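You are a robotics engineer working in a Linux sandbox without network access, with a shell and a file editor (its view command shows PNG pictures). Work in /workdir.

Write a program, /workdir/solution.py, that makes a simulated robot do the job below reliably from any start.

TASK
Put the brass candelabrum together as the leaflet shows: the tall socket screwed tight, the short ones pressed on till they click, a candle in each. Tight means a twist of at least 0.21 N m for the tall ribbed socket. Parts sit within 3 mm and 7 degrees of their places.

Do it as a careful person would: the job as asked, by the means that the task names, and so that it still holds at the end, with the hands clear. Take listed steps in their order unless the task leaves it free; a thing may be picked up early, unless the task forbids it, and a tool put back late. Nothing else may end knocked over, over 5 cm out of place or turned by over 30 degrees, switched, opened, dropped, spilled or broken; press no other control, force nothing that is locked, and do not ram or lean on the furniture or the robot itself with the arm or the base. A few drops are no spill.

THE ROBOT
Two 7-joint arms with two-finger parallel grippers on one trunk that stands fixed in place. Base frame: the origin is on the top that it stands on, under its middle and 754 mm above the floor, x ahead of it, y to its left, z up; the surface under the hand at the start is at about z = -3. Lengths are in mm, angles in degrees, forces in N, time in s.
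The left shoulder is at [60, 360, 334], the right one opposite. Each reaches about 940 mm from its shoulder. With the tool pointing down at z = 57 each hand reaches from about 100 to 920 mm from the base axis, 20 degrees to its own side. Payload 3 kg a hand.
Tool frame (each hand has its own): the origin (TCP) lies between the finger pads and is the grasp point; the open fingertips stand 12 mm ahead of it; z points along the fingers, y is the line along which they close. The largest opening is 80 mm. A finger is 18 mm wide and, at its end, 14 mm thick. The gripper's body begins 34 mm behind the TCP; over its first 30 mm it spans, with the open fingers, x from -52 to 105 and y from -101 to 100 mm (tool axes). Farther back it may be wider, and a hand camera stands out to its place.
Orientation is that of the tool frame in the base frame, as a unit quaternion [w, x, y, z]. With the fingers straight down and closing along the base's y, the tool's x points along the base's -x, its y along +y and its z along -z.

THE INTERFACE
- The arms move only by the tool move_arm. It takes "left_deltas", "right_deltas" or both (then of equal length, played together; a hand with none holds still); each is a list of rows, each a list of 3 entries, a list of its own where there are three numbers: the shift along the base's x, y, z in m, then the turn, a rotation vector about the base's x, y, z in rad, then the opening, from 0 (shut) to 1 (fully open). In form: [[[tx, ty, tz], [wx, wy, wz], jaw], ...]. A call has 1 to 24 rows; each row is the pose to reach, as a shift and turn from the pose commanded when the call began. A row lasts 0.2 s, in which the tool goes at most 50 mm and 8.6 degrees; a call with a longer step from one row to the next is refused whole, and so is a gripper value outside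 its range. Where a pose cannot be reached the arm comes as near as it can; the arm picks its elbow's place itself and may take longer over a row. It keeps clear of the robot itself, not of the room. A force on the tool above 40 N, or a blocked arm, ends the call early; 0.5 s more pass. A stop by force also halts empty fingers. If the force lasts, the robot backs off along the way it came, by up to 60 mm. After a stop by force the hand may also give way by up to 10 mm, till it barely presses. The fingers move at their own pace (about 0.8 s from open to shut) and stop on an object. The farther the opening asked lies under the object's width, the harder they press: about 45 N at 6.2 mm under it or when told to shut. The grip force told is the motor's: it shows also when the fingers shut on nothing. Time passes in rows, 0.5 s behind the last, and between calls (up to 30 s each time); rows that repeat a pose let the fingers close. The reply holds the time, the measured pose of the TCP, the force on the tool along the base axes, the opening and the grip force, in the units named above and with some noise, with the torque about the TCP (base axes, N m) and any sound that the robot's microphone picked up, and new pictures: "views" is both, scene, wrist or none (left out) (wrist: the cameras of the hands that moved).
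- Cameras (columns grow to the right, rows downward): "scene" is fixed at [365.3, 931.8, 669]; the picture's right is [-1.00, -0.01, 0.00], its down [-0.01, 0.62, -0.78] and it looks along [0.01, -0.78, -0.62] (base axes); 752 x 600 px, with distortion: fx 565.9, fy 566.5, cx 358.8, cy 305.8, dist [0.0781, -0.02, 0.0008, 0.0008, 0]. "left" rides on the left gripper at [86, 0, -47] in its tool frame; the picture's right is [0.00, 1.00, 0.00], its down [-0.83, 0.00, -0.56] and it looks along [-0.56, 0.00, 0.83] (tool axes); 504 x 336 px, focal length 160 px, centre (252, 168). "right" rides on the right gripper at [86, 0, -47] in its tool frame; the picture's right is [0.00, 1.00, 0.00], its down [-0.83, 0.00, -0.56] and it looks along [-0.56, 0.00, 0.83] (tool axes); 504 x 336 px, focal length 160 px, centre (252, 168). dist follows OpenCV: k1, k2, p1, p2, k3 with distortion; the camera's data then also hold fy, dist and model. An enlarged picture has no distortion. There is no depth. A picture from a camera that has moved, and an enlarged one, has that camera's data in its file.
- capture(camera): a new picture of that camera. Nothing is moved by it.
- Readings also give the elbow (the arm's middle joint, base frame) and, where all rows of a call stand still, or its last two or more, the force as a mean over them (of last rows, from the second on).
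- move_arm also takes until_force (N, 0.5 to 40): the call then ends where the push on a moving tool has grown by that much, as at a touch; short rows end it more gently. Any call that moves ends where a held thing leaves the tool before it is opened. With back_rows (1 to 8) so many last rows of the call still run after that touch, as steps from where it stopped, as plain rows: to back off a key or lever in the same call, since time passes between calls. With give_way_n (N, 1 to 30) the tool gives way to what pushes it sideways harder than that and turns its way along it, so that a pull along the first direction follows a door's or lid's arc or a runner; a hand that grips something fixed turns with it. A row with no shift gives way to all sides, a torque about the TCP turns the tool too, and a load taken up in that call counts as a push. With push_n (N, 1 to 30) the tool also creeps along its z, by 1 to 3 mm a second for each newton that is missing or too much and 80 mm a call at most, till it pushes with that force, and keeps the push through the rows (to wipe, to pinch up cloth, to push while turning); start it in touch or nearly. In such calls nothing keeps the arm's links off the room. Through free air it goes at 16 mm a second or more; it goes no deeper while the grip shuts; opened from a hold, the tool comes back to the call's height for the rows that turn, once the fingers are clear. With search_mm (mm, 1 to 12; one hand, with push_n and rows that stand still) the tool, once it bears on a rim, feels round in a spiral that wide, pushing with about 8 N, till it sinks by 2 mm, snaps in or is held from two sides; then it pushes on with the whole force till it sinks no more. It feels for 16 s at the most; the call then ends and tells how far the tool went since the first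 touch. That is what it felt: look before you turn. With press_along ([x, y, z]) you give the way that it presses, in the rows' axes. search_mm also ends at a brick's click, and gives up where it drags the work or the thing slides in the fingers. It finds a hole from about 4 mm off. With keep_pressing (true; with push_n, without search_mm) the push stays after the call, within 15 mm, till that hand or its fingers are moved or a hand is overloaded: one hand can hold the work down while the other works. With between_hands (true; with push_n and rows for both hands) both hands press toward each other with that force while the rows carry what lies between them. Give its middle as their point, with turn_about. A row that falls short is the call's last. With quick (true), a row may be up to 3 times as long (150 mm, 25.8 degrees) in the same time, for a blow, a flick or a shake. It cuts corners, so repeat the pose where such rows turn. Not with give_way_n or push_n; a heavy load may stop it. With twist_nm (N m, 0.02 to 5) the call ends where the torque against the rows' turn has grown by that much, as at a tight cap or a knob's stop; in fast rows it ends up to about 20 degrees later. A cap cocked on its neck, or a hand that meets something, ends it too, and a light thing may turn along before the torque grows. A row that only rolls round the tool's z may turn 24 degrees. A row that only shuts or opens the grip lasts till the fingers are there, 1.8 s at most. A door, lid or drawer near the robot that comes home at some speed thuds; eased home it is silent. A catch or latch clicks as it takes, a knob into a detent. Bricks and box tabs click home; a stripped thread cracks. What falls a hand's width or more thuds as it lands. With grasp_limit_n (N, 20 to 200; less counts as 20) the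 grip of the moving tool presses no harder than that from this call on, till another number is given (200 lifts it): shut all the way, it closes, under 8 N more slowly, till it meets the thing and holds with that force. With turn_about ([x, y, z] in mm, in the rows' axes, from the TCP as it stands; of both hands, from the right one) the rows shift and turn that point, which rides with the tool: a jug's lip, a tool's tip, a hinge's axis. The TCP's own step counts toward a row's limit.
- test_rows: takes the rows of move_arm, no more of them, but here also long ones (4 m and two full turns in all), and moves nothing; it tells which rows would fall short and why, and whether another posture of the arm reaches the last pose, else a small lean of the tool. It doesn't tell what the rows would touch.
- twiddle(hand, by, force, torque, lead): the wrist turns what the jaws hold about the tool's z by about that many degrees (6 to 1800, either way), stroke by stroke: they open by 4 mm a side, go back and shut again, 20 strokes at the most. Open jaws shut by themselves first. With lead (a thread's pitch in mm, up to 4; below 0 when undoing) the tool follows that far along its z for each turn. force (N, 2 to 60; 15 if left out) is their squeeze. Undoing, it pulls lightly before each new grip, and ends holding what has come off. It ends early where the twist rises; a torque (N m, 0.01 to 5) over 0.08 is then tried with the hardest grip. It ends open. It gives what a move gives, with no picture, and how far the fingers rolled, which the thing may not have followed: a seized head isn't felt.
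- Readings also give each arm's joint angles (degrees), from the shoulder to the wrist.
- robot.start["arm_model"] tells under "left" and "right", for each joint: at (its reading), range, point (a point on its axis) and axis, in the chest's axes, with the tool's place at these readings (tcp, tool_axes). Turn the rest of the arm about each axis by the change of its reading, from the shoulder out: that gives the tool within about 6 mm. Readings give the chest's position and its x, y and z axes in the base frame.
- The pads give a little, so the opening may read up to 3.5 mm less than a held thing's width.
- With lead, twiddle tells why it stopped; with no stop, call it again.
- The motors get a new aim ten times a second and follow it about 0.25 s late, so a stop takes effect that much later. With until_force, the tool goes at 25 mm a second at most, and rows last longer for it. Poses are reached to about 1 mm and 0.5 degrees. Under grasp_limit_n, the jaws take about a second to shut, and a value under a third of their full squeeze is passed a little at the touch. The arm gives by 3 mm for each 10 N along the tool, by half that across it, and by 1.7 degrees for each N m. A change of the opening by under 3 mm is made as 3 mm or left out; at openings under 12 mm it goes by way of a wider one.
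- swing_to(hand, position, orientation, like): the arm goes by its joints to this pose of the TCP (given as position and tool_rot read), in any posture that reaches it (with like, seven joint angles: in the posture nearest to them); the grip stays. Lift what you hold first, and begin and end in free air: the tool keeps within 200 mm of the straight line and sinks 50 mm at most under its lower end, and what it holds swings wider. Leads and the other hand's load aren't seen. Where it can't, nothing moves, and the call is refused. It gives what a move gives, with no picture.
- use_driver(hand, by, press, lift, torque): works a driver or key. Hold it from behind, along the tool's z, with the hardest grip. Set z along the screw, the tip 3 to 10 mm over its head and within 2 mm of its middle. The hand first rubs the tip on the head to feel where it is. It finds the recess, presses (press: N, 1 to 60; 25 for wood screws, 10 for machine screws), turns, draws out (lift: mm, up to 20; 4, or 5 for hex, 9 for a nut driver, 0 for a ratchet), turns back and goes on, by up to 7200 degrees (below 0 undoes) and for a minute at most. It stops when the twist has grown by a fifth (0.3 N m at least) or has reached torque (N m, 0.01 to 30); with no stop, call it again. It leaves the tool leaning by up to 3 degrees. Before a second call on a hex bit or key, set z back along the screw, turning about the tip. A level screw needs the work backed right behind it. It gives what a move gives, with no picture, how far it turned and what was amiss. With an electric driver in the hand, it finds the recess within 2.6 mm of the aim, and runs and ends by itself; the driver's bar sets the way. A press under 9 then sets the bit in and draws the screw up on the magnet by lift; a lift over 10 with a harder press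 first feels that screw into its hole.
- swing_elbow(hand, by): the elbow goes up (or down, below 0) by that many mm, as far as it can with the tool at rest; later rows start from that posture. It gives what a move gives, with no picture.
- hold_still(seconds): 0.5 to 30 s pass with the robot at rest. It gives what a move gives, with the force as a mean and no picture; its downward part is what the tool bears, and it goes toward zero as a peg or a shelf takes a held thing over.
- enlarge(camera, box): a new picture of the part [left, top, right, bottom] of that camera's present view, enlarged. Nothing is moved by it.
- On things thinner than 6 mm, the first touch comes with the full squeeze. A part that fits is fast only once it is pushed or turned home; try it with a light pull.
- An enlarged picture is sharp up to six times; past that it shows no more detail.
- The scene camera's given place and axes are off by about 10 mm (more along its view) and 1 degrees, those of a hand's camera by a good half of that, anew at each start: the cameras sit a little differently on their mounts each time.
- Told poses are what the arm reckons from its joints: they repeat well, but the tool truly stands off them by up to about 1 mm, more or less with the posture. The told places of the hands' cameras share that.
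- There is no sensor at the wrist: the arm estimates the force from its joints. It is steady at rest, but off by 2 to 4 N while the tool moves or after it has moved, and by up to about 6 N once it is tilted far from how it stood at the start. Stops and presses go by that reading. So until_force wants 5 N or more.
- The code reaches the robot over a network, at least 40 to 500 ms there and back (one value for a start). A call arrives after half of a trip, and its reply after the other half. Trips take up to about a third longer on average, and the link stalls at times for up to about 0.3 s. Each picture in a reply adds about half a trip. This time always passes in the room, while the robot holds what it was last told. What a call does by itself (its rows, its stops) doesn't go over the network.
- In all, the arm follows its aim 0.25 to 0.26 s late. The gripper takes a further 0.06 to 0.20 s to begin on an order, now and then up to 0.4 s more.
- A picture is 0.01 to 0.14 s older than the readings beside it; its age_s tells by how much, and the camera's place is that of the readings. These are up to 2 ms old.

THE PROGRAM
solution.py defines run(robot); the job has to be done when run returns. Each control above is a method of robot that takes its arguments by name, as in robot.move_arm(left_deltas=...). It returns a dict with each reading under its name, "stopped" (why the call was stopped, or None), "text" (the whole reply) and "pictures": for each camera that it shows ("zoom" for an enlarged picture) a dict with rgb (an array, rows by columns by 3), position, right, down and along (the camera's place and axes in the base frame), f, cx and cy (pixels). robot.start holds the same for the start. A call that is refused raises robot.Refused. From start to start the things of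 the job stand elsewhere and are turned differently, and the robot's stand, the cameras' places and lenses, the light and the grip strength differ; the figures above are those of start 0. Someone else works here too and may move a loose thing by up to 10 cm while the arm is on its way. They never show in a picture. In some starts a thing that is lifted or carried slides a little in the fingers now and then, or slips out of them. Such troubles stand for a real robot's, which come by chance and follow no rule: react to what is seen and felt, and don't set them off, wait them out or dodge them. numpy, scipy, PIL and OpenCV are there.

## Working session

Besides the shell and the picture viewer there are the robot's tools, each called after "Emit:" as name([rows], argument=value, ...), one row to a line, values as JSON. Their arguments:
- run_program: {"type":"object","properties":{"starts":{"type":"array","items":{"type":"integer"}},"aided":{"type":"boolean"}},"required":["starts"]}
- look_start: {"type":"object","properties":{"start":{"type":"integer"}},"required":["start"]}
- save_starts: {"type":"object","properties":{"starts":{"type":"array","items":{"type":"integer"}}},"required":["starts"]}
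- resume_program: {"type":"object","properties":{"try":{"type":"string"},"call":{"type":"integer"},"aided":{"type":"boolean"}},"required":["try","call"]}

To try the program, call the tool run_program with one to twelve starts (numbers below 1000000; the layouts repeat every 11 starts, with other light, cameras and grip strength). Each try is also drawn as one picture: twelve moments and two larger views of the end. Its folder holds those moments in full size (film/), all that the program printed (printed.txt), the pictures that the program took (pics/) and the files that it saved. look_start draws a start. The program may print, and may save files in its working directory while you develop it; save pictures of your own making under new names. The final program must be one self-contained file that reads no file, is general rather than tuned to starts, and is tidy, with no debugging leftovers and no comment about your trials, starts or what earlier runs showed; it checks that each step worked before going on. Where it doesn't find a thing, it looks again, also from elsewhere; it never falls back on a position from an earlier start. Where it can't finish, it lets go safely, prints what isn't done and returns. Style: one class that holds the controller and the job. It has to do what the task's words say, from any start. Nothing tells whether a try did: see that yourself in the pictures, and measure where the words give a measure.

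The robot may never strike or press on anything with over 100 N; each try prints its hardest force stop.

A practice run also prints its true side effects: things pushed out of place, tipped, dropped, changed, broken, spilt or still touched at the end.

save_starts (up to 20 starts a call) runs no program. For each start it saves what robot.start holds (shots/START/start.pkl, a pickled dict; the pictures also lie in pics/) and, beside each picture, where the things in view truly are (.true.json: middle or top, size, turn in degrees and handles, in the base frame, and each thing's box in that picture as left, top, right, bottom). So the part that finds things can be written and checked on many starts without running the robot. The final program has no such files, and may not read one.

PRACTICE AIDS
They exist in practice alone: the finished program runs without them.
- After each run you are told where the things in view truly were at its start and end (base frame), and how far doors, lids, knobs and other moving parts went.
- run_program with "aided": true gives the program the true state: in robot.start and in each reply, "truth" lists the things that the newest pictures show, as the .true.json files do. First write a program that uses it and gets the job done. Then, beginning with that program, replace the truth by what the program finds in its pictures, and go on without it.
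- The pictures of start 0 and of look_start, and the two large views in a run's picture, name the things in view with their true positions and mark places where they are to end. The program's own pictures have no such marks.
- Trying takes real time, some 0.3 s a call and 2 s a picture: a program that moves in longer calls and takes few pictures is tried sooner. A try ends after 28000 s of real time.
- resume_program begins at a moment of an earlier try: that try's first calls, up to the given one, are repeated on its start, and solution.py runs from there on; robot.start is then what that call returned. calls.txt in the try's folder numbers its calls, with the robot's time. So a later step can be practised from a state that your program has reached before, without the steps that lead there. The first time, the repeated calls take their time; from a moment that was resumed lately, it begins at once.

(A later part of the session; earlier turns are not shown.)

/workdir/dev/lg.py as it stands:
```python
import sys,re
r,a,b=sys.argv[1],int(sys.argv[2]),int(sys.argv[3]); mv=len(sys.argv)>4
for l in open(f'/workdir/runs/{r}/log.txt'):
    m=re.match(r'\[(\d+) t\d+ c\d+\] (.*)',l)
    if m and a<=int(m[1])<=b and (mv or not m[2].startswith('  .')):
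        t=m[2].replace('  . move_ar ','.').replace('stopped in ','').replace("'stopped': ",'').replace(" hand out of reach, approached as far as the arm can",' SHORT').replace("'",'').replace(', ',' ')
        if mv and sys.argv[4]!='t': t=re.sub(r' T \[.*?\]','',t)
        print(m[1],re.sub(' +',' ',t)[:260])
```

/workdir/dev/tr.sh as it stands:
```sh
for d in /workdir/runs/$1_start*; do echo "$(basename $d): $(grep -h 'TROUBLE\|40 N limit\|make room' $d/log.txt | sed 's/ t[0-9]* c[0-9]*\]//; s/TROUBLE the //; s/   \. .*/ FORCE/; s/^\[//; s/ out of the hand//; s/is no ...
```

Emit:
run_program(starts=[48,55,56,57,58,59,60,61,62,63,64,65])

```text
start 48: the program ran to its end; ended at 1920 s after 1358 calls; force stops 0; side effects: none; picture: runs/059_start48/film.png
truly, at the start (base frame, mm): candelabrum foot middle [239.0, 5.0, 82.0], turned -3.0 degrees; tall column middle [217.0, 455.0, 30.0], turned 132.0 degrees; brass ball middle [206.0, 398.0, 20.0], turned -90.0 degrees; curved arm middle [412.0, 300.0, 19.0], turned -90.0 degrees; curved arm middle [350.0, 299.0, 19.0], turned -90.0 degrees; drip pan middle [281.0, 324.0, 9.0], turned -90.0 degrees; short candle middle [434.0, -164.0, 55.0], turned -90.0 degrees; drip pan middle [280.0, 208.0, 9.0], turned 74.0 degrees; short candle middle [433.0, -216.0, 55.0], turned -90.0 degrees; drip pan middle [163.0, 331.0, 6.0], turned 140.0 degrees; short candle middle [433.0, -268.0, 55.0], turned -90.0 degrees; drip pan middle [209.0, 226.0, 9.0], turned 60.0 degrees; short candle middle [433.0, -320.0, 55.0], turned -90.0 degrees; drip pan middle [128.0, -272.0, -1.0], turned -15.0 degrees; short candle middle [433.0, -372.0, 55.0], turned -90.0 degrees; tall ribbed socket middle [372.0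, -146.0, 21.0], turned 145.0 degrees
truly, at the end (base frame, mm): candelabrum foot middle [239.0, 5.0, 82.0], turned -3.0 degrees; tall column middle [238.0, 6.0, 60.0], turned -130.0 degrees; brass ball middle [239.0, 6.0, 142.0], turned -3.0 degrees; curved arm middle [239.0, 5.0, 125.0], turned -93.0 degrees; curved arm middle [239.0, 5.0, 109.0], turned 177.0 degrees; drip pan middle [338.0, -1.0, 115.0], turned -48.0 degrees; short candle middle [139.0, 11.0, 180.0], turned -78.0 degrees; drip pan middle [238.0, 6.0, 161.0], turned 0.0 degrees; short candle middle [339.0, 0.0, 180.0], turned -93.0 degrees; drip pan middle [246.0, 105.0, 131.0], turned -174.0 degrees; short candle middle [233.0, -94.0, 196.0], turned -63.0 degrees; drip pan middle [139.0, 11.0, 115.0], turned -3.0 degrees; short candle middle [245.0, 105.0, 196.0], turned -3.0 degrees; drip pan middle [233.0, -95.0, 131.0], turned -93.0 degrees; short candle middle [239.0, 6.0, 242.0], turned 27.0 degrees; tall ribbed socket middle [239.0, 5.0, 188.0], turned 5.0 degrees
The tall socket is tight at 0.37 N m.

start 55: the program ran to its end; ended at 1981 s after 1193 calls; force stops 0; side effects: none; picture: runs/059_start55/film.png
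truly, at the start (base frame, mm): candelabrum foot middle [377.0, 104.0, 81.0], turned -19.0 degrees; tall column middle [331.0, 477.0, 38.0], turned -99.0 degrees; brass ball middle [259.0, 553.0, 8.0], turned -135.0 degrees; curved arm middle [449.0, 358.0, 18.0], turned -99.0 degrees; curved arm middle [388.0, 367.0, 18.0], turned -99.0 degrees; drip pan middle [232.0, 289.0, 8.0], turned 140.0 degrees; short candle middle [381.0, -103.0, 53.0], turned -100.0 degrees; drip pan middle [323.0, 403.0, 8.0], turned -89.0 degrees; short candle middle [372.0, -154.0, 53.0], turned -100.0 degrees; drip pan middle [250.0, 378.0, 8.0], turned -99.0 degrees; short candle middle [363.0, -206.0, 53.0], turned -100.0 degrees; drip pan middle [306.0, 250.0, 8.0], turned -82.0 degrees; short candle middle [354.0, -257.0, 53.0], turned -100.0 degrees; drip pan middle [147.0, -272.0, 8.0], turned -179.0 degrees; short candle middle [345.0, -308.0, 53.0], turned -100.0 degrees; tall ribbed socket middle [316.0, -152.0, 20.0], turned -151.0 degrees
truly, at the end (base frame, mm): candelabrum foot middle [377.0, 104.0, 81.0], turned -19.0 degrees; tall column middle [378.0, 104.0, 58.0], turned -150.0 degrees; brass ball middle [378.0, 103.0, 140.0], turned 99.0 degrees; curved arm middle [377.0, 104.0, 124.0], turned -110.0 degrees; curved arm middle [377.0, 104.0, 108.0], turned 159.0 degrees; drip pan middle [284.0, 140.0, 113.0], turned 60.0 degrees; short candle middle [284.0, 140.0, 178.0], turned -51.0 degrees; drip pan middle [470.0, 68.0, 113.0], turned -66.0 degrees; short candle middle [342.0, 10.0, 194.0], turned -95.0 degrees; drip pan middle [343.0, 9.0, 129.0], turned -148.0 degrees; short candle middle [471.0, 68.0, 178.0], turned -81.0 degrees; drip pan middle [378.0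, 103.0, 159.0], turned -89.0 degrees; short candle middle [412.0, 198.0, 194.0], turned -110.0 degrees; drip pan middle [412.0, 197.0, 129.0], turned -15.0 degrees; short candle middle [377.0, 104.0, 240.0], turned 9.0 degrees; tall ribbed socket middle [377.0, 104.0, 186.0], turned 139.0 degrees
The tall socket is tight at 0.49 N m.

start 56: the program ran to its end; ended at 2602 s after 1845 calls; force stops 0; side effects: none; picture: runs/059_start56/film.png
truly, at the start (base frame, mm): candelabrum foot middle [217.0, 102.0, 83.0], turned -35.0 degrees; tall column middle [321.0, 506.0, 40.0], turned -99.0 degrees; brass ball middle [221.0, 529.0, 20.0], turned -105.0 degrees; curved arm middle [439.0, 387.0, 20.0], turned -99.0 degrees; curved arm middle [378.0, 396.0, 20.0], turned -99.0 degrees; drip pan middle [315.0, 432.0, 10.0], turned -99.0 degrees; short candle middle [371.0, -75.0, 55.0], turned -98.0 degrees; drip pan middle [303.0, 358.0, 10.0], turned -99.0 degrees; short candle middle [364.0, -126.0, 55.0], turned -98.0 degrees; drip pan middle [199.0, 437.0, 8.0], turned -33.0 degrees; short candle middle [357.0, -178.0, 55.0], turned -98.0 degrees; drip pan middle [202.0, 342.0, 10.0], turned 159.0 degrees; short candle middle [350.0, -229.0, 55.0], turned -98.0 degrees; drip pan middle [175.0, -181.0, 10.0], turned -61.0 degrees; short candle middle [343.0, -281.0, 55.0], turned -98.0 degrees; tall ribbed socket middle [424.0, -234.0, 12.0], turned -1.0 degrees
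truly, at the end (base frame, mm): candelabrum foot middle [218.0, 102.0, 83.0], turned -35.0 degrees; tall column middle [218.0, 102.0, 60.0], turned -179.0 degrees; brass ball middle [218.0, 103.0, 142.0], turned 131.0 degrees; curved arm middle [218.0, 102.0, 110.0], turned -35.0 degrees; curved arm middle [217.0, 102.0, 126.0], turned -128.0 degrees; drip pan middle [135.0, 160.0, 116.0], turned 30.0 degrees; short candle middle [300.0, 45.0, 180.0], turned -95.0 degrees; drip pan middle [217.0, 102.0, 162.0], turned -44.0 degrees; short candle middle [278.0, 181.0, 196.0], turned -98.0 degrees; drip pan middle [157.0, 22.0, 132.0], turned 111.0 degrees; short candle middle [156.0, 23.0, 196.0], turned -8.0 degrees; drip pan middle [279.0, 181.0, 132.0], turned -77.0 degrees; short candle middle [136.0, 159.0, 180.0], turned -95.0 degrees; drip pan middle [300.0, 45.0, 116.0], turned -66.0 degrees; short candle middle [217.0, 102.0, 242.0], turned 25.0 degrees; tall ribbed socket middle [218.0, 102.0, 188.0], turned 27.0 degrees
The tall socket is tight at 0.40 N m.

start 57: the program ran to its end; ended at 2337 s after 1394 calls; force stops 1, the hardest at 74 N; side effects: none; picture: runs/059_start57/film.png
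truly, at the start (base frame, mm): candelabrum foot middle [226.0, -7.0, 78.0], turned 156.0 degrees; tall column middle [311.0, 376.0, 36.0], turned -95.0 degrees; brass ball middle [218.0, 454.0, 8.0], turned 176.0 degrees; curved arm middle [437.0, 265.0, 15.0], turned -95.0 degrees; curved arm middle [375.0, 271.0, 15.0], turned -95.0 degrees; drip pan middle [205.0, 222.0, 5.0], turned -122.0 degrees; short candle middle [392.0, -199.0, 51.0], turned -95.0 degrees; drip pan middle [303.0, 227.0, 5.0], turned -95.0 degrees; short candle middle [388.0, -250.0, 51.0], turned -95.0 degrees; drip pan middle [232.0, 363.0, 5.0], turned 169.0 degrees; short candle middle [384.0, -302.0, 51.0], turned -95.0 degrees; drip pan middle [278.0, 137.0, 3.0], turned -147.0 degrees; short candle middle [379.0, -354.0, 51.0], turned -95.0 degrees; drip pan middle [192.0, -250.0, 5.0], turned 73.0 degrees; short candle middle [375.0, -406.0, 51.0], turned -95.0 degrees; tall ribbed socket middle [328.0, -213.0, 17.0], turned -173.0 degrees
truly, at the end (base frame, mm): candelabrum foot middle [226.0, -7.0, 78.0], turned 156.0 degrees; tall column middle [226.0, -7.0, 56.0], turned 1.0 degrees; brass ball middle [226.0, -6.0, 138.0], turned 3.0 degrees; curved arm middle [226.0, -7.0, 105.0], turned -24.0 degrees; curved arm middle [226.0, -7.0, 121.0], turned -114.0 degrees; drip pan middle [226.0, -7.0, 157.0], turned -131.0 degrees; short candle middle [135.0, 34.0, 176.0], turned -55.0 degrees; drip pan middle [135.0, 35.0, 111.0], turned -118.0 degrees; short candle middle [317.0, -48.0, 176.0], turned -39.0 degrees; drip pan middle [186.0, -98.0, 127.0], turned -155.0 degrees; short candle middle [185.0, -99.0, 192.0], turned -39.0 degrees; drip pan middle [267.0, 85.0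, 127.0], turned 48.0 degrees; short candle middle [266.0, 84.0, 192.0], turned -38.0 degrees; drip pan middle [318.0, -49.0, 111.0], turned -26.0 degrees; short candle middle [226.0, -7.0, 238.0], turned -8.0 degrees; tall ribbed socket middle [226.0, -7.0, 184.0], turned -60.0 degrees
The tall socket is tight at 0.53 N m.

start 58: the program ran to its end; ended at 2038 s after 1188 calls; force stops 0; side effects: none; picture: runs/059_start58/film.png
truly, at the start (base frame, mm): candelabrum foot middle [296.0, 114.0, 79.0], turned -159.0 degrees; tall column middle [262.0, 520.0, 36.0], turned 156.0 degrees; brass ball middle [151.0, 545.0, 6.0], turned -168.0 degrees; curved arm middle [419.0, 389.0, 16.0], turned -91.0 degrees; curved arm middle [357.0, 390.0, 16.0], turned -91.0 degrees; drip pan middle [290.0, 416.0, 6.0], turned -91.0 degrees; short candle middle [409.0, -77.0, 51.0], turned -91.0 degrees; drip pan middle [289.0, 341.0, 6.0], turned -91.0 degrees; short candle middle [409.0, -128.0, 51.0], turned -91.0 degrees; drip pan middle [209.0, 406.0, 6.0], turned -90.0 degrees; short candle middle [408.0, -180.0, 51.0], turned -91.0 degrees; drip pan middle [270.0, 259.0, 6.0], turned -5.0 degrees; short candle middle [407.0, -232.0, 51.0], turned -91.0 degrees; drip pan middle [185.0, -103.0, 6.0], turned 39.0 degrees; short candle middle [407.0, -284.0, 51.0], turned -91.0 degrees; tall ribbed socket middle [345.0, -65.0, 18.0], turned 104.0 degrees
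truly, at the end (base frame, mm): candelabrum foot middle [297.0, 114.0, 79.0], turned -159.0 degrees; tall column middle [296.0, 114.0, 56.0], turned 40.0 degrees; brass ball middle [297.0, 115.0, 138.0], turned 126.0 degrees; curved arm middle [297.0, 114.0, 106.0], turned 21.0 degrees; curved arm middle [296.0, 114.0, 122.0], turned 112.0 degrees; drip pan middle [333.0, 21.0, 128.0], turned 21.0 degrees; short candle middle [203.0, 78.0, 176.0], turned -69.0 degrees; drip pan middle [203.0, 77.0, 112.0], turned -24.0 degrees; short candle middle [390.0, 150.0, 176.0], turned -69.0 degrees; drip pan middle [259.0, 207.0, 128.0], turned -143.0 degrees; short candle middle [334.0, 22.0, 192.0], turned -39.0 degrees; drip pan middle [296.0, 115.0, 158.0], turned 16.0 degrees; short candle middle [260.0, 207.0, 192.0], turned -53.0 degrees; drip pan middle [390.0, 150.0, 112.0], turned 106.0 degrees; short candle middle [296.0, 115.0, 238.0], turned 7.0 degrees; tall ribbed socket middle [297.0, 114.0, 184.0], turned -34.0 degrees
The tall socket is tight at 0.25 N m.

start 59: the program ran to its end; ended at 2735 s after 2175 calls; force stops 0; side effects: none; picture: runs/059_start59/film.png
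truly, at the start (base frame, mm): candelabrum foot middle [239.0, 5.0, 83.0], turned -3.0 degrees; tall column middle [217.0, 455.0, 30.0], turned 132.0 degrees; brass ball middle [206.0, 398.0, 20.0], turned -90.0 degrees; curved arm middle [412.0, 300.0, 20.0], turned -90.0 degrees; curved arm middle [350.0, 299.0, 20.0], turned -90.0 degrees; drip pan middle [281.0, 324.0, 10.0], turned -90.0 degrees; short candle middle [434.0, -164.0, 55.0], turned -90.0 degrees; drip pan middle [280.0, 208.0, 10.0], turned 74.0 degrees; short candle middle [433.0, -216.0, 55.0], turned -90.0 degrees; drip pan middle [163.0, 331.0, 7.0], turned 140.0 degrees; short candle middle [433.0, -268.0, 55.0], turned -90.0 degrees; drip pan middle [209.0, 226.0, 10.0], turned 60.0 degrees; short candle middle [433.0, -320.0, 55.0], turned -90.0 degrees; short candle middle [433.0, -372.0, 55.0], turned -90.0 degrees; tall ribbed socket middle [372.0, -146.0, 22.0], turned 145.0 degrees; short socket middle [392.0, -214.0, 20.0], turned 62.0 degrees
truly, at the end (base frame, mm): candelabrum foot middle [239.0, 6.0, 83.0], turned -3.0 degrees; brass ball middle [239.0, 5.0, 142.0], turned -4.0 degrees; curved arm middle [239.0, 6.0, 126.0], turned -90.0 degrees; curved arm middle [239.0, 5.0, 110.0], turned -5.0 degrees; drip pan middle [340.0, -3.0, 116.0], turned -4.0 degrees; short candle middle [434.0, -165.0, 55.0], turned -88.0 degrees; drip pan middle [239.0, 5.0, 162.0], turned 115.0 degrees; short candle middle [340.0, -3.0, 180.0], turned -110.0 degrees; drip pan middle [239.0, 106.0, 132.0], turned 82.0 degrees; short candle middle [141.0, 13.0, 181.0], turned -155.0 degrees; drip pan middle [139.0, 13.0, 116.0], turned 28.0 degrees; short candle middle [240.0, -94.0, 196.0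], turned -30.0 degrees; short candle middle [239.0, 105.0, 196.0], turned -60.0 degrees; tall ribbed socket middle [239.0, 6.0, 188.0], turned -13.0 degrees; short socket middle [239.0, 106.0, 150.0], turned 27.0 degrees; short socket middle [240.0, -94.0, 150.0], turned -31.0 degrees
The tall socket is tight at 0.50 N m.
Not finished: the right arm finds no way out. Not in place: 1 x candle.

start 60: the program ran to its end; ended at 1539 s after 1089 calls; force stops 0; side effects: none; picture: runs/059_start60/film.png
truly, at the start (base frame, mm): candelabrum foot middle [365.0, 78.0, 87.0], turned 157.0 degrees; tall column middle [240.0, 575.0, 34.0], turned 125.0 degrees; brass ball middle [328.0, 565.0, 17.0], turned -15.0 degrees; curved arm middle [477.0, 358.0, 24.0], turned -102.0 degrees; curved arm middle [398.0, 305.0, 24.0], turned 80.0 degrees; drip pan middle [428.0, 506.0, 14.0], turned -110.0 degrees; short candle middle [374.0, -86.0, 59.0], turned -102.0 degrees; drip pan middle [339.0, 337.0, 14.0], turned -102.0 degrees; short candle middle [363.0, -137.0, 59.0], turned -102.0 degrees; drip pan middle [269.0, 441.0, 14.0], turned 44.0 degrees; short candle middle [352.0, -188.0, 59.0], turned -102.0 degrees; drip pan middle [263.0, 359.0, 14.0], turned 39.0 degrees; short candle middle [342.0, -238.0, 59.0], turned -102.0 degrees; drip pan middle [95.0, -85.0, 4.0], turned 19.0 degrees; short candle middle [331.0, -289.0, 59.0], turned -102.0 degrees; tall ribbed socket middle [248.0, -84.0, 26.0], turned 166.0 degrees
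truly, at the end (base frame, mm): candelabrum foot middle [365.0, 78.0, 87.0], turned 157.0 degrees; tall column middle [365.0, 77.0, 64.0], turned 72.0 degrees; brass ball middle [365.0, 79.0, 146.0], turned -105.0 degrees; curved arm middle [365.0, 78.0, 130.0], turned -114.0 degrees; curved arm middle [365.0, 78.0, 114.0], turned -24.0 degrees; drip pan middle [365.0, 79.0, 166.0], turned -178.0 degrees; short candle middle [274.0, 119.0, 184.0], turned -129.0 degrees; drip pan middle [274.0, 119.0, 120.0], turned -97.0 degrees; short candle middle [365.0, 78.0, 246.0], turned -113.0 degrees; drip pan middle [405.0, 170.0, 136.0], turned 125.0 degrees; short candle middle [457.0, 38.0, 184.0], turned -83.0 degrees; drip pan middle [325.0, -13.0, 136.0], turned 91.0 degrees; short candle middle [325.0, -13.0, 200.0], turned -52.0 degrees; drip pan middle [457.0, 38.0, 120.0], turned -20.0 degrees; short candle middle [405.0, 170.0, 200.0], turned -38.0 degrees; tall ribbed socket middle [365.0, 78.0, 192.0], turned -9.0 degrees
The tall socket is tight at 0.29 N m.

start 61: the program ran to its end; ended at 1717 s after 1136 calls; force stops 0; side effects: none; picture: runs/059_start61/film.png
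truly, at the start (base frame, mm): candelabrum foot middle [230.0, 119.0, 84.0], turned -118.0 degrees; tall column middle [125.0, 484.0, 32.0], turned 107.0 degrees; brass ball middle [261.0, 482.0, 22.0], turned -38.0 degrees; curved arm middle [397.0, 392.0, 22.0], turned -89.0 degrees; curved arm middle [335.0, 391.0, 22.0], turned -89.0 degrees; drip pan middle [267.0, 415.0, 11.0], turned -89.0 degrees; short candle middle [397.0, -74.0, 57.0], turned -89.0 degrees; drip pan middle [267.0, 340.0, 11.0], turned -89.0 degrees; short candle middle [398.0, -126.0, 57.0], turned -89.0 degrees; drip pan middle [197.0, 379.0, 11.0], turned -89.0 degrees; short candle middle [399.0, -178.0, 57.0], turned -89.0 degrees; drip pan middle [174.0, 292.0, 11.0], turned -154.0 degrees; short candle middle [399.0, -230.0, 57.0], turned -89.0 degrees; drip pan middle [207.0, -91.0, 11.0], turned -89.0 degrees; short candle middle [400.0, -282.0, 57.0], turned -89.0 degrees; tall ribbed socket middle [268.0, -110.0, 23.0], turned 121.0 degrees
truly, at the end (base frame, mm): candelabrum foot middle [230.0, 119.0, 84.0], turned -118.0 degrees; tall column middle [230.0, 119.0, 62.0], turned 36.0 degrees; brass ball middle [230.0, 119.0, 144.0], turned -142.0 degrees; curved arm middle [230.0, 119.0, 128.0], turned -117.0 degrees; curved arm middle [230.0, 120.0, 112.0], turned -27.0 degrees; drip pan middle [185.0, 31.0, 133.0], turned -26.0 degrees; short candle middle [141.0, 165.0, 182.0], turned -28.0 degrees; drip pan middle [230.0, 119.0, 163.0], turned -42.0 degrees; short candle middle [319.0, 73.0, 182.0], turned -101.0 degrees; drip pan middle [276.0, 209.0, 133.0], turned 168.0 degrees; short candle middle [185.0, 31.0, 198.0], turned -147.0 degrees; drip pan middle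 [319.0, 74.0, 117.0], turned 17.0 degrees; short candle middle [275.0, 208.0, 198.0], turned -72.0 degrees; drip pan middle [142.0, 166.0, 117.0], turned -131.0 degrees; short candle middle [230.0, 119.0, 244.0], turned -87.0 degrees; tall ribbed socket middle [230.0, 119.0, 190.0], turned -33.0 degrees
The tall socket is tight at 0.58 N m.

start 62: the program ran to its end; ended at 2077 s after 1247 calls; force stops 1, the hardest at 40 N; side effects: none; picture: runs/059_start62/film.png
truly, at the start (base frame, mm): candelabrum foot middle [250.0, 138.0, 82.0], turned 114.0 degrees; tall column middle [206.0, 523.0, 39.0], turned -27.0 degrees; brass ball middle [124.0, 507.0, 11.0], turned 19.0 degrees; curved arm middle [380.0, 406.0, 19.0], turned -91.0 degrees; curved arm middle [314.0, 365.0, 19.0], turned -97.0 degrees; drip pan middle [250.0, 433.0, 9.0], turned -91.0 degrees; short candle middle [371.0, -60.0, 54.0], turned -91.0 degrees; drip pan middle [224.0, 364.0, 9.0], turned 86.0 degrees; short candle middle [370.0, -112.0, 54.0], turned -91.0 degrees; drip pan middle [158.0, 426.0, 9.0], turned -176.0 degrees; short candle middle [370.0, -164.0, 54.0], turned -91.0 degrees; drip pan middle [169.0, 296.0, 9.0], turned 149.0 degrees; short candle middle [369.0, -216.0, 54.0], turned -91.0 degrees; short candle middle [369.0, -268.0, 54.0], turned -91.0 degrees; tall ribbed socket middle [317.0, -83.0, 21.0], turned -106.0 degrees; short socket middle [275.0, -153.0, 24.0], turned -91.0 degrees
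truly, at the end (base frame, mm): candelabrum foot middle [280.0, 81.0, 82.0], turned 115.0 degrees; tall column middle [281.0, 81.0, 59.0], turned -137.0 degrees; brass ball middle [280.0, 81.0, 141.0], turned -92.0 degrees; curved arm middle [280.0, 81.0, 125.0], turned 114.0 degrees; curved arm middle [280.0, 81.0, 109.0], turned 25.0 degrees; drip pan middle [190.0, 38.0, 115.0], turned 145.0 degrees; short candle middle [239.0, 172.0, 195.0], turned 9.0 degrees; drip pan middle [370.0, 125.0, 115.0], turned 126.0 degrees; short candle middle [321.0, -10.0, 195.0], turned -111.0 degrees; drip pan middle [239.0, 171.0, 131.0], turned -168.0 degrees; short candle middle [370.0, 124.0, 179.0], turned -110.0 degrees; drip pan middle [320.0, -10.0, 131.0], turned 83.0 degrees; short candle middle [189.0, 39.0, 179.0], turned -64.0 degrees; drip pan middle [280.0, 82.0, 161.0], turned -83.0 degrees; short candle middle [280.0, 81.0, 241.0], turned -80.0 degrees; tall ribbed socket middle [280.0, 81.0, 187.0], turned -36.0 degrees
The tall socket is tight at 0.47 N m.

start 63: the program ran to its end; ended at 2423 s after 1501 calls; force stops 0; side effects: none; picture: runs/059_start63/film.png
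truly, at the start (base frame, mm): candelabrum foot middle [263.0, 109.0, 85.0], turned -109.0 degrees; tall column middle [262.0, 530.0, 42.0], turned 55.0 degrees; brass ball middle [202.0, 529.0, 22.0], turned -2.0 degrees; curved arm middle [422.0, 411.0, 22.0], turned -96.0 degrees; curved arm middle [360.0, 417.0, 22.0], turned -96.0 degrees; drip pan middle [295.0, 449.0, 12.0], turned -96.0 degrees; short candle middle [371.0, -52.0, 57.0], turned -96.0 degrees; drip pan middle [288.0, 374.0, 12.0], turned -96.0 degrees; short candle middle [366.0, -104.0, 57.0], turned -96.0 degrees; drip pan middle [189.0, 433.0, 12.0], turned -10.0 degrees; short candle middle [360.0, -156.0, 57.0], turned -96.0 degrees; drip pan middle [226.0, 291.0, 10.0], turned -50.0 degrees; short candle middle [355.0, -207.0, 57.0], turned -96.0 degrees; drip pan middle [73.0, -168.0, 2.0], turned 120.0 degrees; short candle middle [350.0, -259.0, 57.0], turned -96.0 degrees; tall ribbed socket middle [253.0, -68.0, 24.0], turned 89.0 degrees
truly, at the end (base frame, mm): candelabrum foot middle [263.0, 109.0, 85.0], turned -109.0 degrees; tall column middle [263.0, 109.0, 62.0], turned -20.0 degrees; brass ball middle [264.0, 109.0, 144.0], turned -112.0 degrees; curved arm middle [263.0, 109.0, 128.0], turned -109.0 degrees; curved arm middle [263.0, 110.0, 112.0], turned -20.0 degrees; drip pan middle [230.0, 15.0, 134.0], turned 125.0 degrees; short candle middle [169.0, 143.0, 182.0], turned -94.0 degrees; drip pan middle [263.0, 109.0, 164.0], turned -40.0 degrees; short candle middle [296.0, 203.0, 198.0], turned -19.0 degrees; drip pan middle [296.0, 203.0, 134.0], turned -15.0 degrees; short candle middle [229.0, 15.0, 199.0], turned -39.0 degrees; drip pan middle [168.0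, 142.0, 118.0], turned -132.0 degrees; short candle middle [358.0, 76.0, 182.0], turned -49.0 degrees; drip pan middle [357.0, 76.0, 118.0], turned 41.0 degrees; short candle middle [262.0, 109.0, 244.0], turned 50.0 degrees; tall ribbed socket middle [263.0, 109.0, 190.0], turned -9.0 degrees
The tall socket is tight at 0.32 N m.

start 64: the program ran to its end; ended at 1936 s after 1327 calls; force stops 0; side effects: none; picture: runs/059_start64/film.png
truly, at the start (base frame, mm): candelabrum foot middle [379.0, 153.0, 82.0], turned 178.0 degrees; tall column middle [311.0, 516.0, 39.0], turned -103.0 degrees; brass ball middle [188.0, 529.0, 13.0], turned 119.0 degrees; curved arm middle [435.0, 418.0, 19.0], turned -95.0 degrees; curved arm middle [373.0, 424.0, 19.0], turned -95.0 degrees; drip pan middle [314.0, 444.0, 9.0], turned -160.0 degrees; short candle middle [386.0, -46.0, 54.0], turned -95.0 degrees; drip pan middle [315.0, 371.0, 9.0], turned 78.0 degrees; short candle middle [381.0, -97.0, 54.0], turned -95.0 degrees; drip pan middle [219.0, 443.0, 9.0], turned 26.0 degrees; short candle middle [377.0, -149.0, 54.0], turned -95.0 degrees; drip pan middle [236.0, 333.0, 9.0], turned 142.0 degrees; short candle middle [372.0, -201.0, 54.0], turned -95.0 degrees; drip pan middle [254.0, -139.0, 9.0], turned -123.0 degrees; short candle middle [367.0, -253.0, 54.0], turned -95.0 degrees; tall ribbed socket middle [266.0, -9.0, 21.0], turned -154.0 degrees
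truly, at the end (base frame, mm): candelabrum foot middle [379.0, 153.0, 82.0], turned 177.0 degrees; tall column middle [379.0, 152.0, 59.0], turned -147.0 degrees; brass ball middle [380.0, 153.0, 141.0], turned 60.0 degrees; curved arm middle [379.0, 153.0, 109.0], turned 178.0 degrees; curved arm middle [379.0, 153.0, 125.0], turned -93.0 degrees; drip pan middle [374.0, 52.0, 131.0], turned 98.0 degrees; short candle middle [279.0, 155.0, 179.0], turned -62.0 degrees; drip pan middle [278.0, 155.0, 115.0], turned 121.0 degrees; short candle middle [384.0, 252.0, 195.0], turned -92.0 degrees; drip pan middle [383.0, 253.0, 131.0], turned 23.0 degrees; short candle middle [379.0, 153.0, 241.0], turned -18.0 degrees; drip pan middle [479.0, 150.0, 115.0], turned 141.0 degrees; short candle middle [479.0, 150.0, 179.0], turned 28.0 degrees; drip pan middle [379.0, 153.0, 161.0], turned -95.0 degrees; short candle middle [374.0, 52.0, 195.0], turned -32.0 degrees; tall ribbed socket middle [379.0, 153.0, 187.0], turned 11.0 degrees
The tall socket is tight at 0.51 N m.

start 65: the program ran to its end; ended at 2364 s after 1362 calls; force stops 0; side effects: none; picture: runs/059_start65/film.png
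truly, at the start (base frame, mm): candelabrum foot middle [261.0, 118.0, 82.0], turned 51.0 degrees; tall column middle [250.0, 626.0, 11.0], turned -28.0 degrees; brass ball middle [265.0, 515.0, 19.0], turned -104.0 degrees; curved arm middle [440.0, 369.0, 19.0], turned -104.0 degrees; curved arm middle [380.0, 384.0, 19.0], turned -104.0 degrees; drip pan middle [320.0, 424.0, 9.0], turned -104.0 degrees; short candle middle [323.0, -82.0, 54.0], turned -104.0 degrees; drip pan middle [309.0, 337.0, 9.0], turned -171.0 degrees; short candle middle [310.0, -133.0, 54.0], turned -104.0 degrees; drip pan middle [243.0, 451.0, 9.0], turned 39.0 degrees; short candle middle [298.0, -183.0, 54.0], turned -104.0 degrees; drip pan middle [193.0, 362.0, 9.0], turned 15.0 degrees; short candle middle [285.0, -234.0, 54.0], turned -104.0 degrees; drip pan middle [97.0, -66.0, 9.0], turned -85.0 degrees; short candle middle [273.0, -284.0, 54.0], turned -104.0 degrees; tall ribbed socket middle [272.0, -86.0, 21.0], turned -85.0 degrees
truly, at the end (base frame, mm): candelabrum foot middle [261.0, 118.0, 82.0], turned 51.0 degrees; tall column middle [262.0, 119.0, 59.0], turned 123.0 degrees; brass ball middle [261.0, 119.0, 141.0], turned -140.0 degrees; curved arm middle [261.0, 118.0, 109.0], turned -39.0 degrees; curved arm middle [261.0, 119.0, 125.0], turned -129.0 degrees; drip pan middle [339.0, 55.0, 115.0], turned -23.0 degrees; short candle middle [185.0, 182.0, 179.0], turned -69.0 degrees; drip pan middle [262.0, 118.0, 161.0], turned -146.0 degrees; short candle middle [323.0, 196.0, 195.0], turned -55.0 degrees; drip pan middle [199.0, 40.0, 131.0], turned -150.0 degrees; short candle middle [199.0, 41.0, 195.0], turned -24.0 degrees; drip pan middle [323.0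, 197.0, 131.0], turned -24.0 degrees; short candle middle [338.0, 55.0, 179.0], turned -84.0 degrees; drip pan middle [184.0, 181.0, 115.0], turned -66.0 degrees; short candle middle [261.0, 119.0, 241.0], turned -174.0 degrees; tall ribbed socket middle [261.0, 118.0, 187.0], turned -59.0 degrees
The tall socket is tight at 0.42 N m.
```

```bash
cd /workdir; sh dev/tr.sh 059 | cut -c1-200
```

```text
059_start48: 150 make room pan [ 127.59 -271.1    -0.84] inf;185 make room pan [162.21 330.8    6.07] inf;350 pan slipped;824 short socket slipped; end [1358 t1920 c229] 
059_start55: 304 tall socket gone;578 pan gone; end [1193 t1981 c240] 
059_start56: 203 TROUBLE there is no way to bring the arm to its place;668 TROUBLE there is no way to bring the pan to its place;857 pan gone;948 pan gone;1170 short socket gone;1319 arm fell short of
059_start57: 526 pan gone;608 short socket gone;905 short socket gone;1050 TROUBLE a short socket has moved from its place; end [1394 t2337 c217] 
059_start58: 509 pan slipped; end [1188 t2038 c204] 
059_start59: 116 make room pan [163.52 330.04   6.85] inf;163 make room pan [ 128.04 -272.19   -0.7 ] inf;535 pan slipped;958 TROUBLE a short socket has moved from its place;1067 short socket nosit;11
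059_start60: 740 short socket gone; end [1089 t1539 c186] 
059_start61: 152 make room pan [173.6  291.31  11.45] inf; end [1136 t1717 c201] 
059_start62: 82 foot gone;193 make room pan [157.48 425.     8.7 ] inf;643 TROUBLE stopped in row 1 (right hand): the force on the tool passed its limit at 40 N (the readings are from after the stop);
059_start63: 127 make room pan [225.93 290.27  10.24] inf;137 arm fell short of its goal;190 make room pan [225.73 290.5   10.09] inf;368 tall socket slipped;439 tall socket gone;807 short socket gone
059_start64: 505 pan gone;870 TROUBLE stopped in row 1 (left hand): the arm was blocked (arm near the other arm); the commanded pose is now the measured one;871 TROUBLE stopped in row 3 (left hand): t
059_start65: 237 ball gone;311 TROUBLE there is no way to bring the pan to its place;968 short socket gone; end [1362 t2364 c276] 
```

View /workdir/runs/059_start59/film.png

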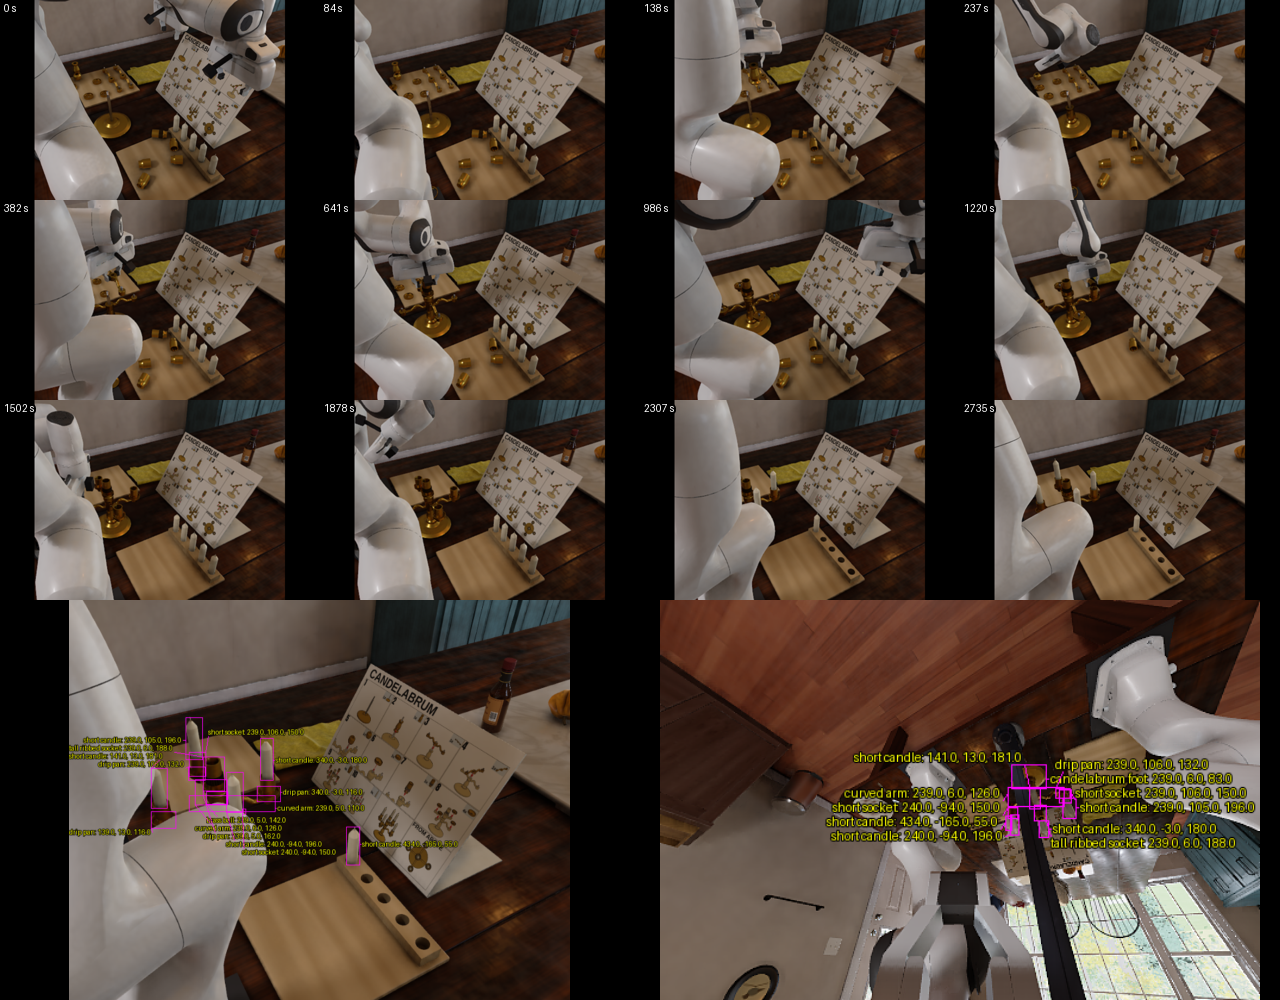

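```bash
cd /workdir && for s in 56 57 59 62 63 64 65; do echo "== $s"; grep -E 'TROUBLE|REFUSED' runs/059_start$s/log.txt | cut -c1-150; done; grep -h "passed its limit" runs/059_start57/log.txt runs/059_start62/log.txt | cut -c1-420
```

```text
== 56
[203 t277 c112] TROUBLE there is no way to bring the arm to its place
[668 t1037 c219] TROUBLE there is no way to bring the pan to its place
[857 t1298 c252] TROUBLE the pan is not where it was
[948 t1413 c270] TROUBLE the pan is not where it was
[1170 t1697 c294] TROUBLE the short socket is not where it was
[1319 t1911 c319] TROUBLE the arm fell short of its goal
[1468 t2126 c342] TROUBLE the short socket is not where it was
== 57
[526 t1043 c139] TROUBLE the pan is not where it was
[608 t1176 c150] TROUBLE the short socket is not where it was
[905 t1691 c190] TROUBLE the short socket is not where it was
[1050 t1880 c197] TROUBLE a short socket has moved from its place
== 59
[535 t884 c152] TROUBLE the pan slipped out of the hand
[958 t1453 c191] TROUBLE a short socket has moved from its place
[1067 t1540 c195] TROUBLE the short socket does not sit in its place
[1197 t1657 c204] TROUBLE the candle slipped out of the hand
[1714 t2233 c298] TROUBLE the right arm finds no way out
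[1792 t2318 c316] TROUBLE the right arm finds no way out
[1841 t2383 c342] TROUBLE the candle is not where it was
[1918 t2465 c361] TROUBLE the right arm finds no way out
[1994 t2547 c378] TROUBLE the right arm finds no way out
[2043 t2597 c392] TROUBLE the right arm finds no way out
[2083 t2638 c402] TROUBLE the right arm finds no way out
[2160 t2718 c421] TROUBLE the right arm finds no way out
== 62
[82 t120 c62] TROUBLE the foot is not where it was
[643 t1145 c161] TROUBLE stopped in row 1 (right hand): the force on the tool passed its limit at 40 N (the readings are from after the stop); the com
== 63
[137 t230 c93] TROUBLE the arm fell short of its goal
[368 t611 c139] TROUBLE the tall socket slipped out of the hand
[439 t692 c148] TROUBLE the tall socket is not where it was
[807 t1398 c190] TROUBLE the short socket is not where it was
[1031 t1728 c229] TROUBLE the short socket is not where it was
== 64
[505 t809 c147] TROUBLE the pan is not where it was
[870 t1336 c201] TROUBLE stopped in row 1 (left hand): the arm was blocked (arm near the other arm); the commanded pose is now the measured one
[871 t1340 c201] TROUBLE stopped in row 3 (left hand): the arm was blocked (arm near the other arm); the commanded pose is now the measured one
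[929 t1422 c216] TROUBLE the short socket is not where it was
== 65
[237 t398 c108] TROUBLE the ball is not where it was
[311 t507 c126] TROUBLE there is no way to bring the pan to its place
[968 t1773 c246] TROUBLE the short socket is not where it was
[150 t255 c78]   . move_ar r 24 {'push_n': 8, 'press_along': [0, 0, -1]} [226.0, -7.8, 131.6] F [0.1, 1.6, -2.7] T [-0.16, 0.06, 0.13] o 32.0 37.7 [  24   -4   42  158    6   24 -120] {'stopped': 'stopped in row 3 (right hand): the force on the tool passed its limit at 74 N (the readings are from after the stop)'}
[643 t1145 c161]   . move_ar r 3  [378.3, 302.2, 19.8] F [-0.4, -0.3, -0.9] T [0.18, -0.07, 0.04] o 48.6 1.8 [ 54  59  14  75 -16  48 -17] {'stopped': 'stopped in row 1 (right hand): the force on the tool passed its limit at 40 N (the readings are from after the stop)'}
[643 t1145 c161] TROUBLE stopped in row 1 (right hand): the force on the tool passed its limit at 40 N (the readings are from after the stop); the commanded pose is now the measured one
```

```bash
cd /workdir && python3 dev/lg.py 059_start59 1185 1720 | grep -v 'identify.* 0\.[0-4][0-9] \[' | cut -c1-170 | head -90
```

```text
1188 check short socket 0.86 [-1.4 -0.22 -0.34 -0.02 0.16 -0. ]
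1188 plan candle left 3.7 [ 433.23 -163.57 87.24] z [-0. -0. -1.] x [-0.5 0.87 -0. ] lean 0 to [139.77 13.97 129.31] [-0. -0. 1.]
1193 refit [ 0.61 -0.54 -0.42 0.03 -0.04 -0. ]
1197 TROUBLE the candle slipped out of the hand
1197 ===== trouble
1207 check candle 0.30 [ 2.41 -1.98 0.16 -1.22 0.05 -0.01]
1216 check candle 0.25 [-0.58 2.15 19.97 0.79 0.5 0. ]
1225 check candle 0.26 [-1.32 0.35 -0.85 0.09 -0.08 0. ]
1321 doubt [143. 300. 2.08] 0.68
1330 doubt [125. 279. 2.08] 0.68
1341 doubt [ 101. -273. 2.53] 0.65
1350 doubt [ 26. -492. 2.53] 0.58
1359 doubt [ 143. -390. 2.53] 0.58
1380 doubt [548. 690. 2.08] 0.56
1389 doubt [281. 690. 2.08] 0.55
1398 doubt [-28. 252. 2.08] 0.53
1398 ===== candle
1408 check short socket 0.86 [-0.02 0.4 -0.08 0.35 1.26 0. ]
1417 check short socket 0.87 [-0.28 1.13 -0.46 0.09 0.02 -0. ]
1426 check short socket 0.87 [ 0.24 -1.16 -0.29 0.01 0.02 -0. ]
1435 check short socket 0.87 [-1.52 0.31 -0.15 -0.04 0.03 0. ]
1435 plan candle left 4.7 [ 433.89 -268.75 86.49] z [ 0. -0. -1.] x [ 0.5 0.86 -0. ] lean 0 to [139.77 13.97 129.31] [-0. -0. 1.]
1440 refit [-0.91 -0.06 -0.13 0.02 -0. 0. ]
1444 bring 3.6 [139.19 13.34 211.6 ] [ 0. 0. -1.] [ 1. -0.08 0. ]
1456 grip [0.91 0.86 0.85] [-1.05 0.03 0.04 -0.15 -1.09 -0. ]
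1456 aim 0.72 [-0.24 -0.73 -0.52]
1456 aim 0.90 [-0.04 -0.77 -0.29]
1458 off [-0.36 0.6 27.45 0.18 -0.19 -0.14]
1459 end [-0.26 -0.4 0.65 0.18 -0.08 0.32]
1468 check candle 0.88 [-0.16 -0.94 -0.3 0.53 0.69 -0. ]
1468 ===== candle
1468 plan candle left 2.3 [ 434.25 -217.32 86.53] z [-0. -0. -1.] x [ 0.86 -0.5 0. ] lean 0 to [339.06 -2.86 129.31] [-0. -0. 1.]
1474 refit [-1.43 1.28 -0.17 0.05 -0.02 -0. ]
1478 bring 1.4 [338.67 -2.67 212.3 ] [-0.01 0. -1. ] [ 0.64 -0.76 -0.01]
1490 grip [0.95 0.9 0.89] [-1.23 0.19 -0.23 -0.11 -1.16 -0. ]
1490 aim 0.79 [-0.44 0.55 -0.22]
1490 aim 0.86 [-0.48 0.55 -0.23]
1492 off [-0.62 0.29 27.07 -0.14 0.26 -0.07]
1493 end [-0.12 0.29 0.57 0.08 -0.35 0.04]
1502 check candle 0.86 [-0.18 0.47 -0.27 -0.11 0.25 -0. ]
1502 ===== candle
1502 plan candle left 3.2 [ 433.83 -320.32 86.24] z [ 0. -0. -1.] x [ 0.71 -0.71 0. ] lean 0 to [239.37 -94.44 145.31] [-0. -0. 1.]
1507 refit [-1.19 0.64 -0.17 0.01 0.05 -0. ]
1511 bring 1.9 [239.67 -93.97 227.79] [ 0. 0.01 -1. ] [0.97 0.26 0. ]
1523 grip [0.87 0.8 0.83] [-1.02 0.18 -0.46 0.02 -1.25 0. ]
1523 aim 0.83 [ 0.18 -0.52 -0.07]
1523 aim 0.95 [ 0.17 -0.44 -0.08]
1525 off [-0.3 0.75 27.34 -0. -0.17 0.07]
1526 end [ 0.1 -0.65 0.24 0.28 0.33 -0.03]
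1535 check candle 0.82 [ 0.98 -0.26 -0.32 0.05 -0.37 0. ]
1535 ===== candle
1535 plan candle right 3.4 [ 433.32 -372.32 87.03] z [-0. -0. -1.] x [-0.97 -0.26 0. ] lean 0 to [239.46 105.56 145.31] [-0. -0. 1.]
1543 refit [ 0.35 0.44 0.47 -0.01 0.01 -0. ]
1547 bring 1.1 [239.11 106.02 228.06] [-0. -0.01 -1. ] [-0.71 -0.7 0. ]
1559 grip [0.92 0.85 0.88] [-0.76 -0.18 -0.31 0.35 -1.15 0.01]
1559 aim 0.85 [-0.34 0.28 0.87]
1559 aim 0.93 [-0.5 0.18 1.01]
1561 off [ 0.2 0.22 26.24 -0.16 0.21 -0.06]
1562 end [ 0. -0.08 0.24 0.33 -0.09 -0.06]
1571 check candle 0.90 [-0.74 -0.19 0.59 -0.17 0.09 -0. ]
1571 ===== candle
1608 doubt [ 143. -280. 2.53] 0.74
1608 identify [ 143. -280. 2.53] candle 0.51 [ 147.82 -308.11 4.83] [ 0. 1. -0.] False
1618 doubt [ 98. -280. 2.53] 0.66
1618 identify [ 98. -280. 2.53] candle 0.51 [ 107.65 -271.52 1.53] [-0.99 -0.01 0.14] True
1637 doubt [ 14. -235. 2.53] 0.60
1647 doubt [ 14. -472. 2.53] 0.58
1656 doubt [ -13. -223. 2.53] 0.57
1665 doubt [ 44. -217. 2.53] 0.54
1675 doubt [ 23. -172. 2.53] 0.53
1684 doubt [ 74. -232. 2.53] 0.52
1714 TROUBLE the right arm finds no way out
1714 ===== trouble
```

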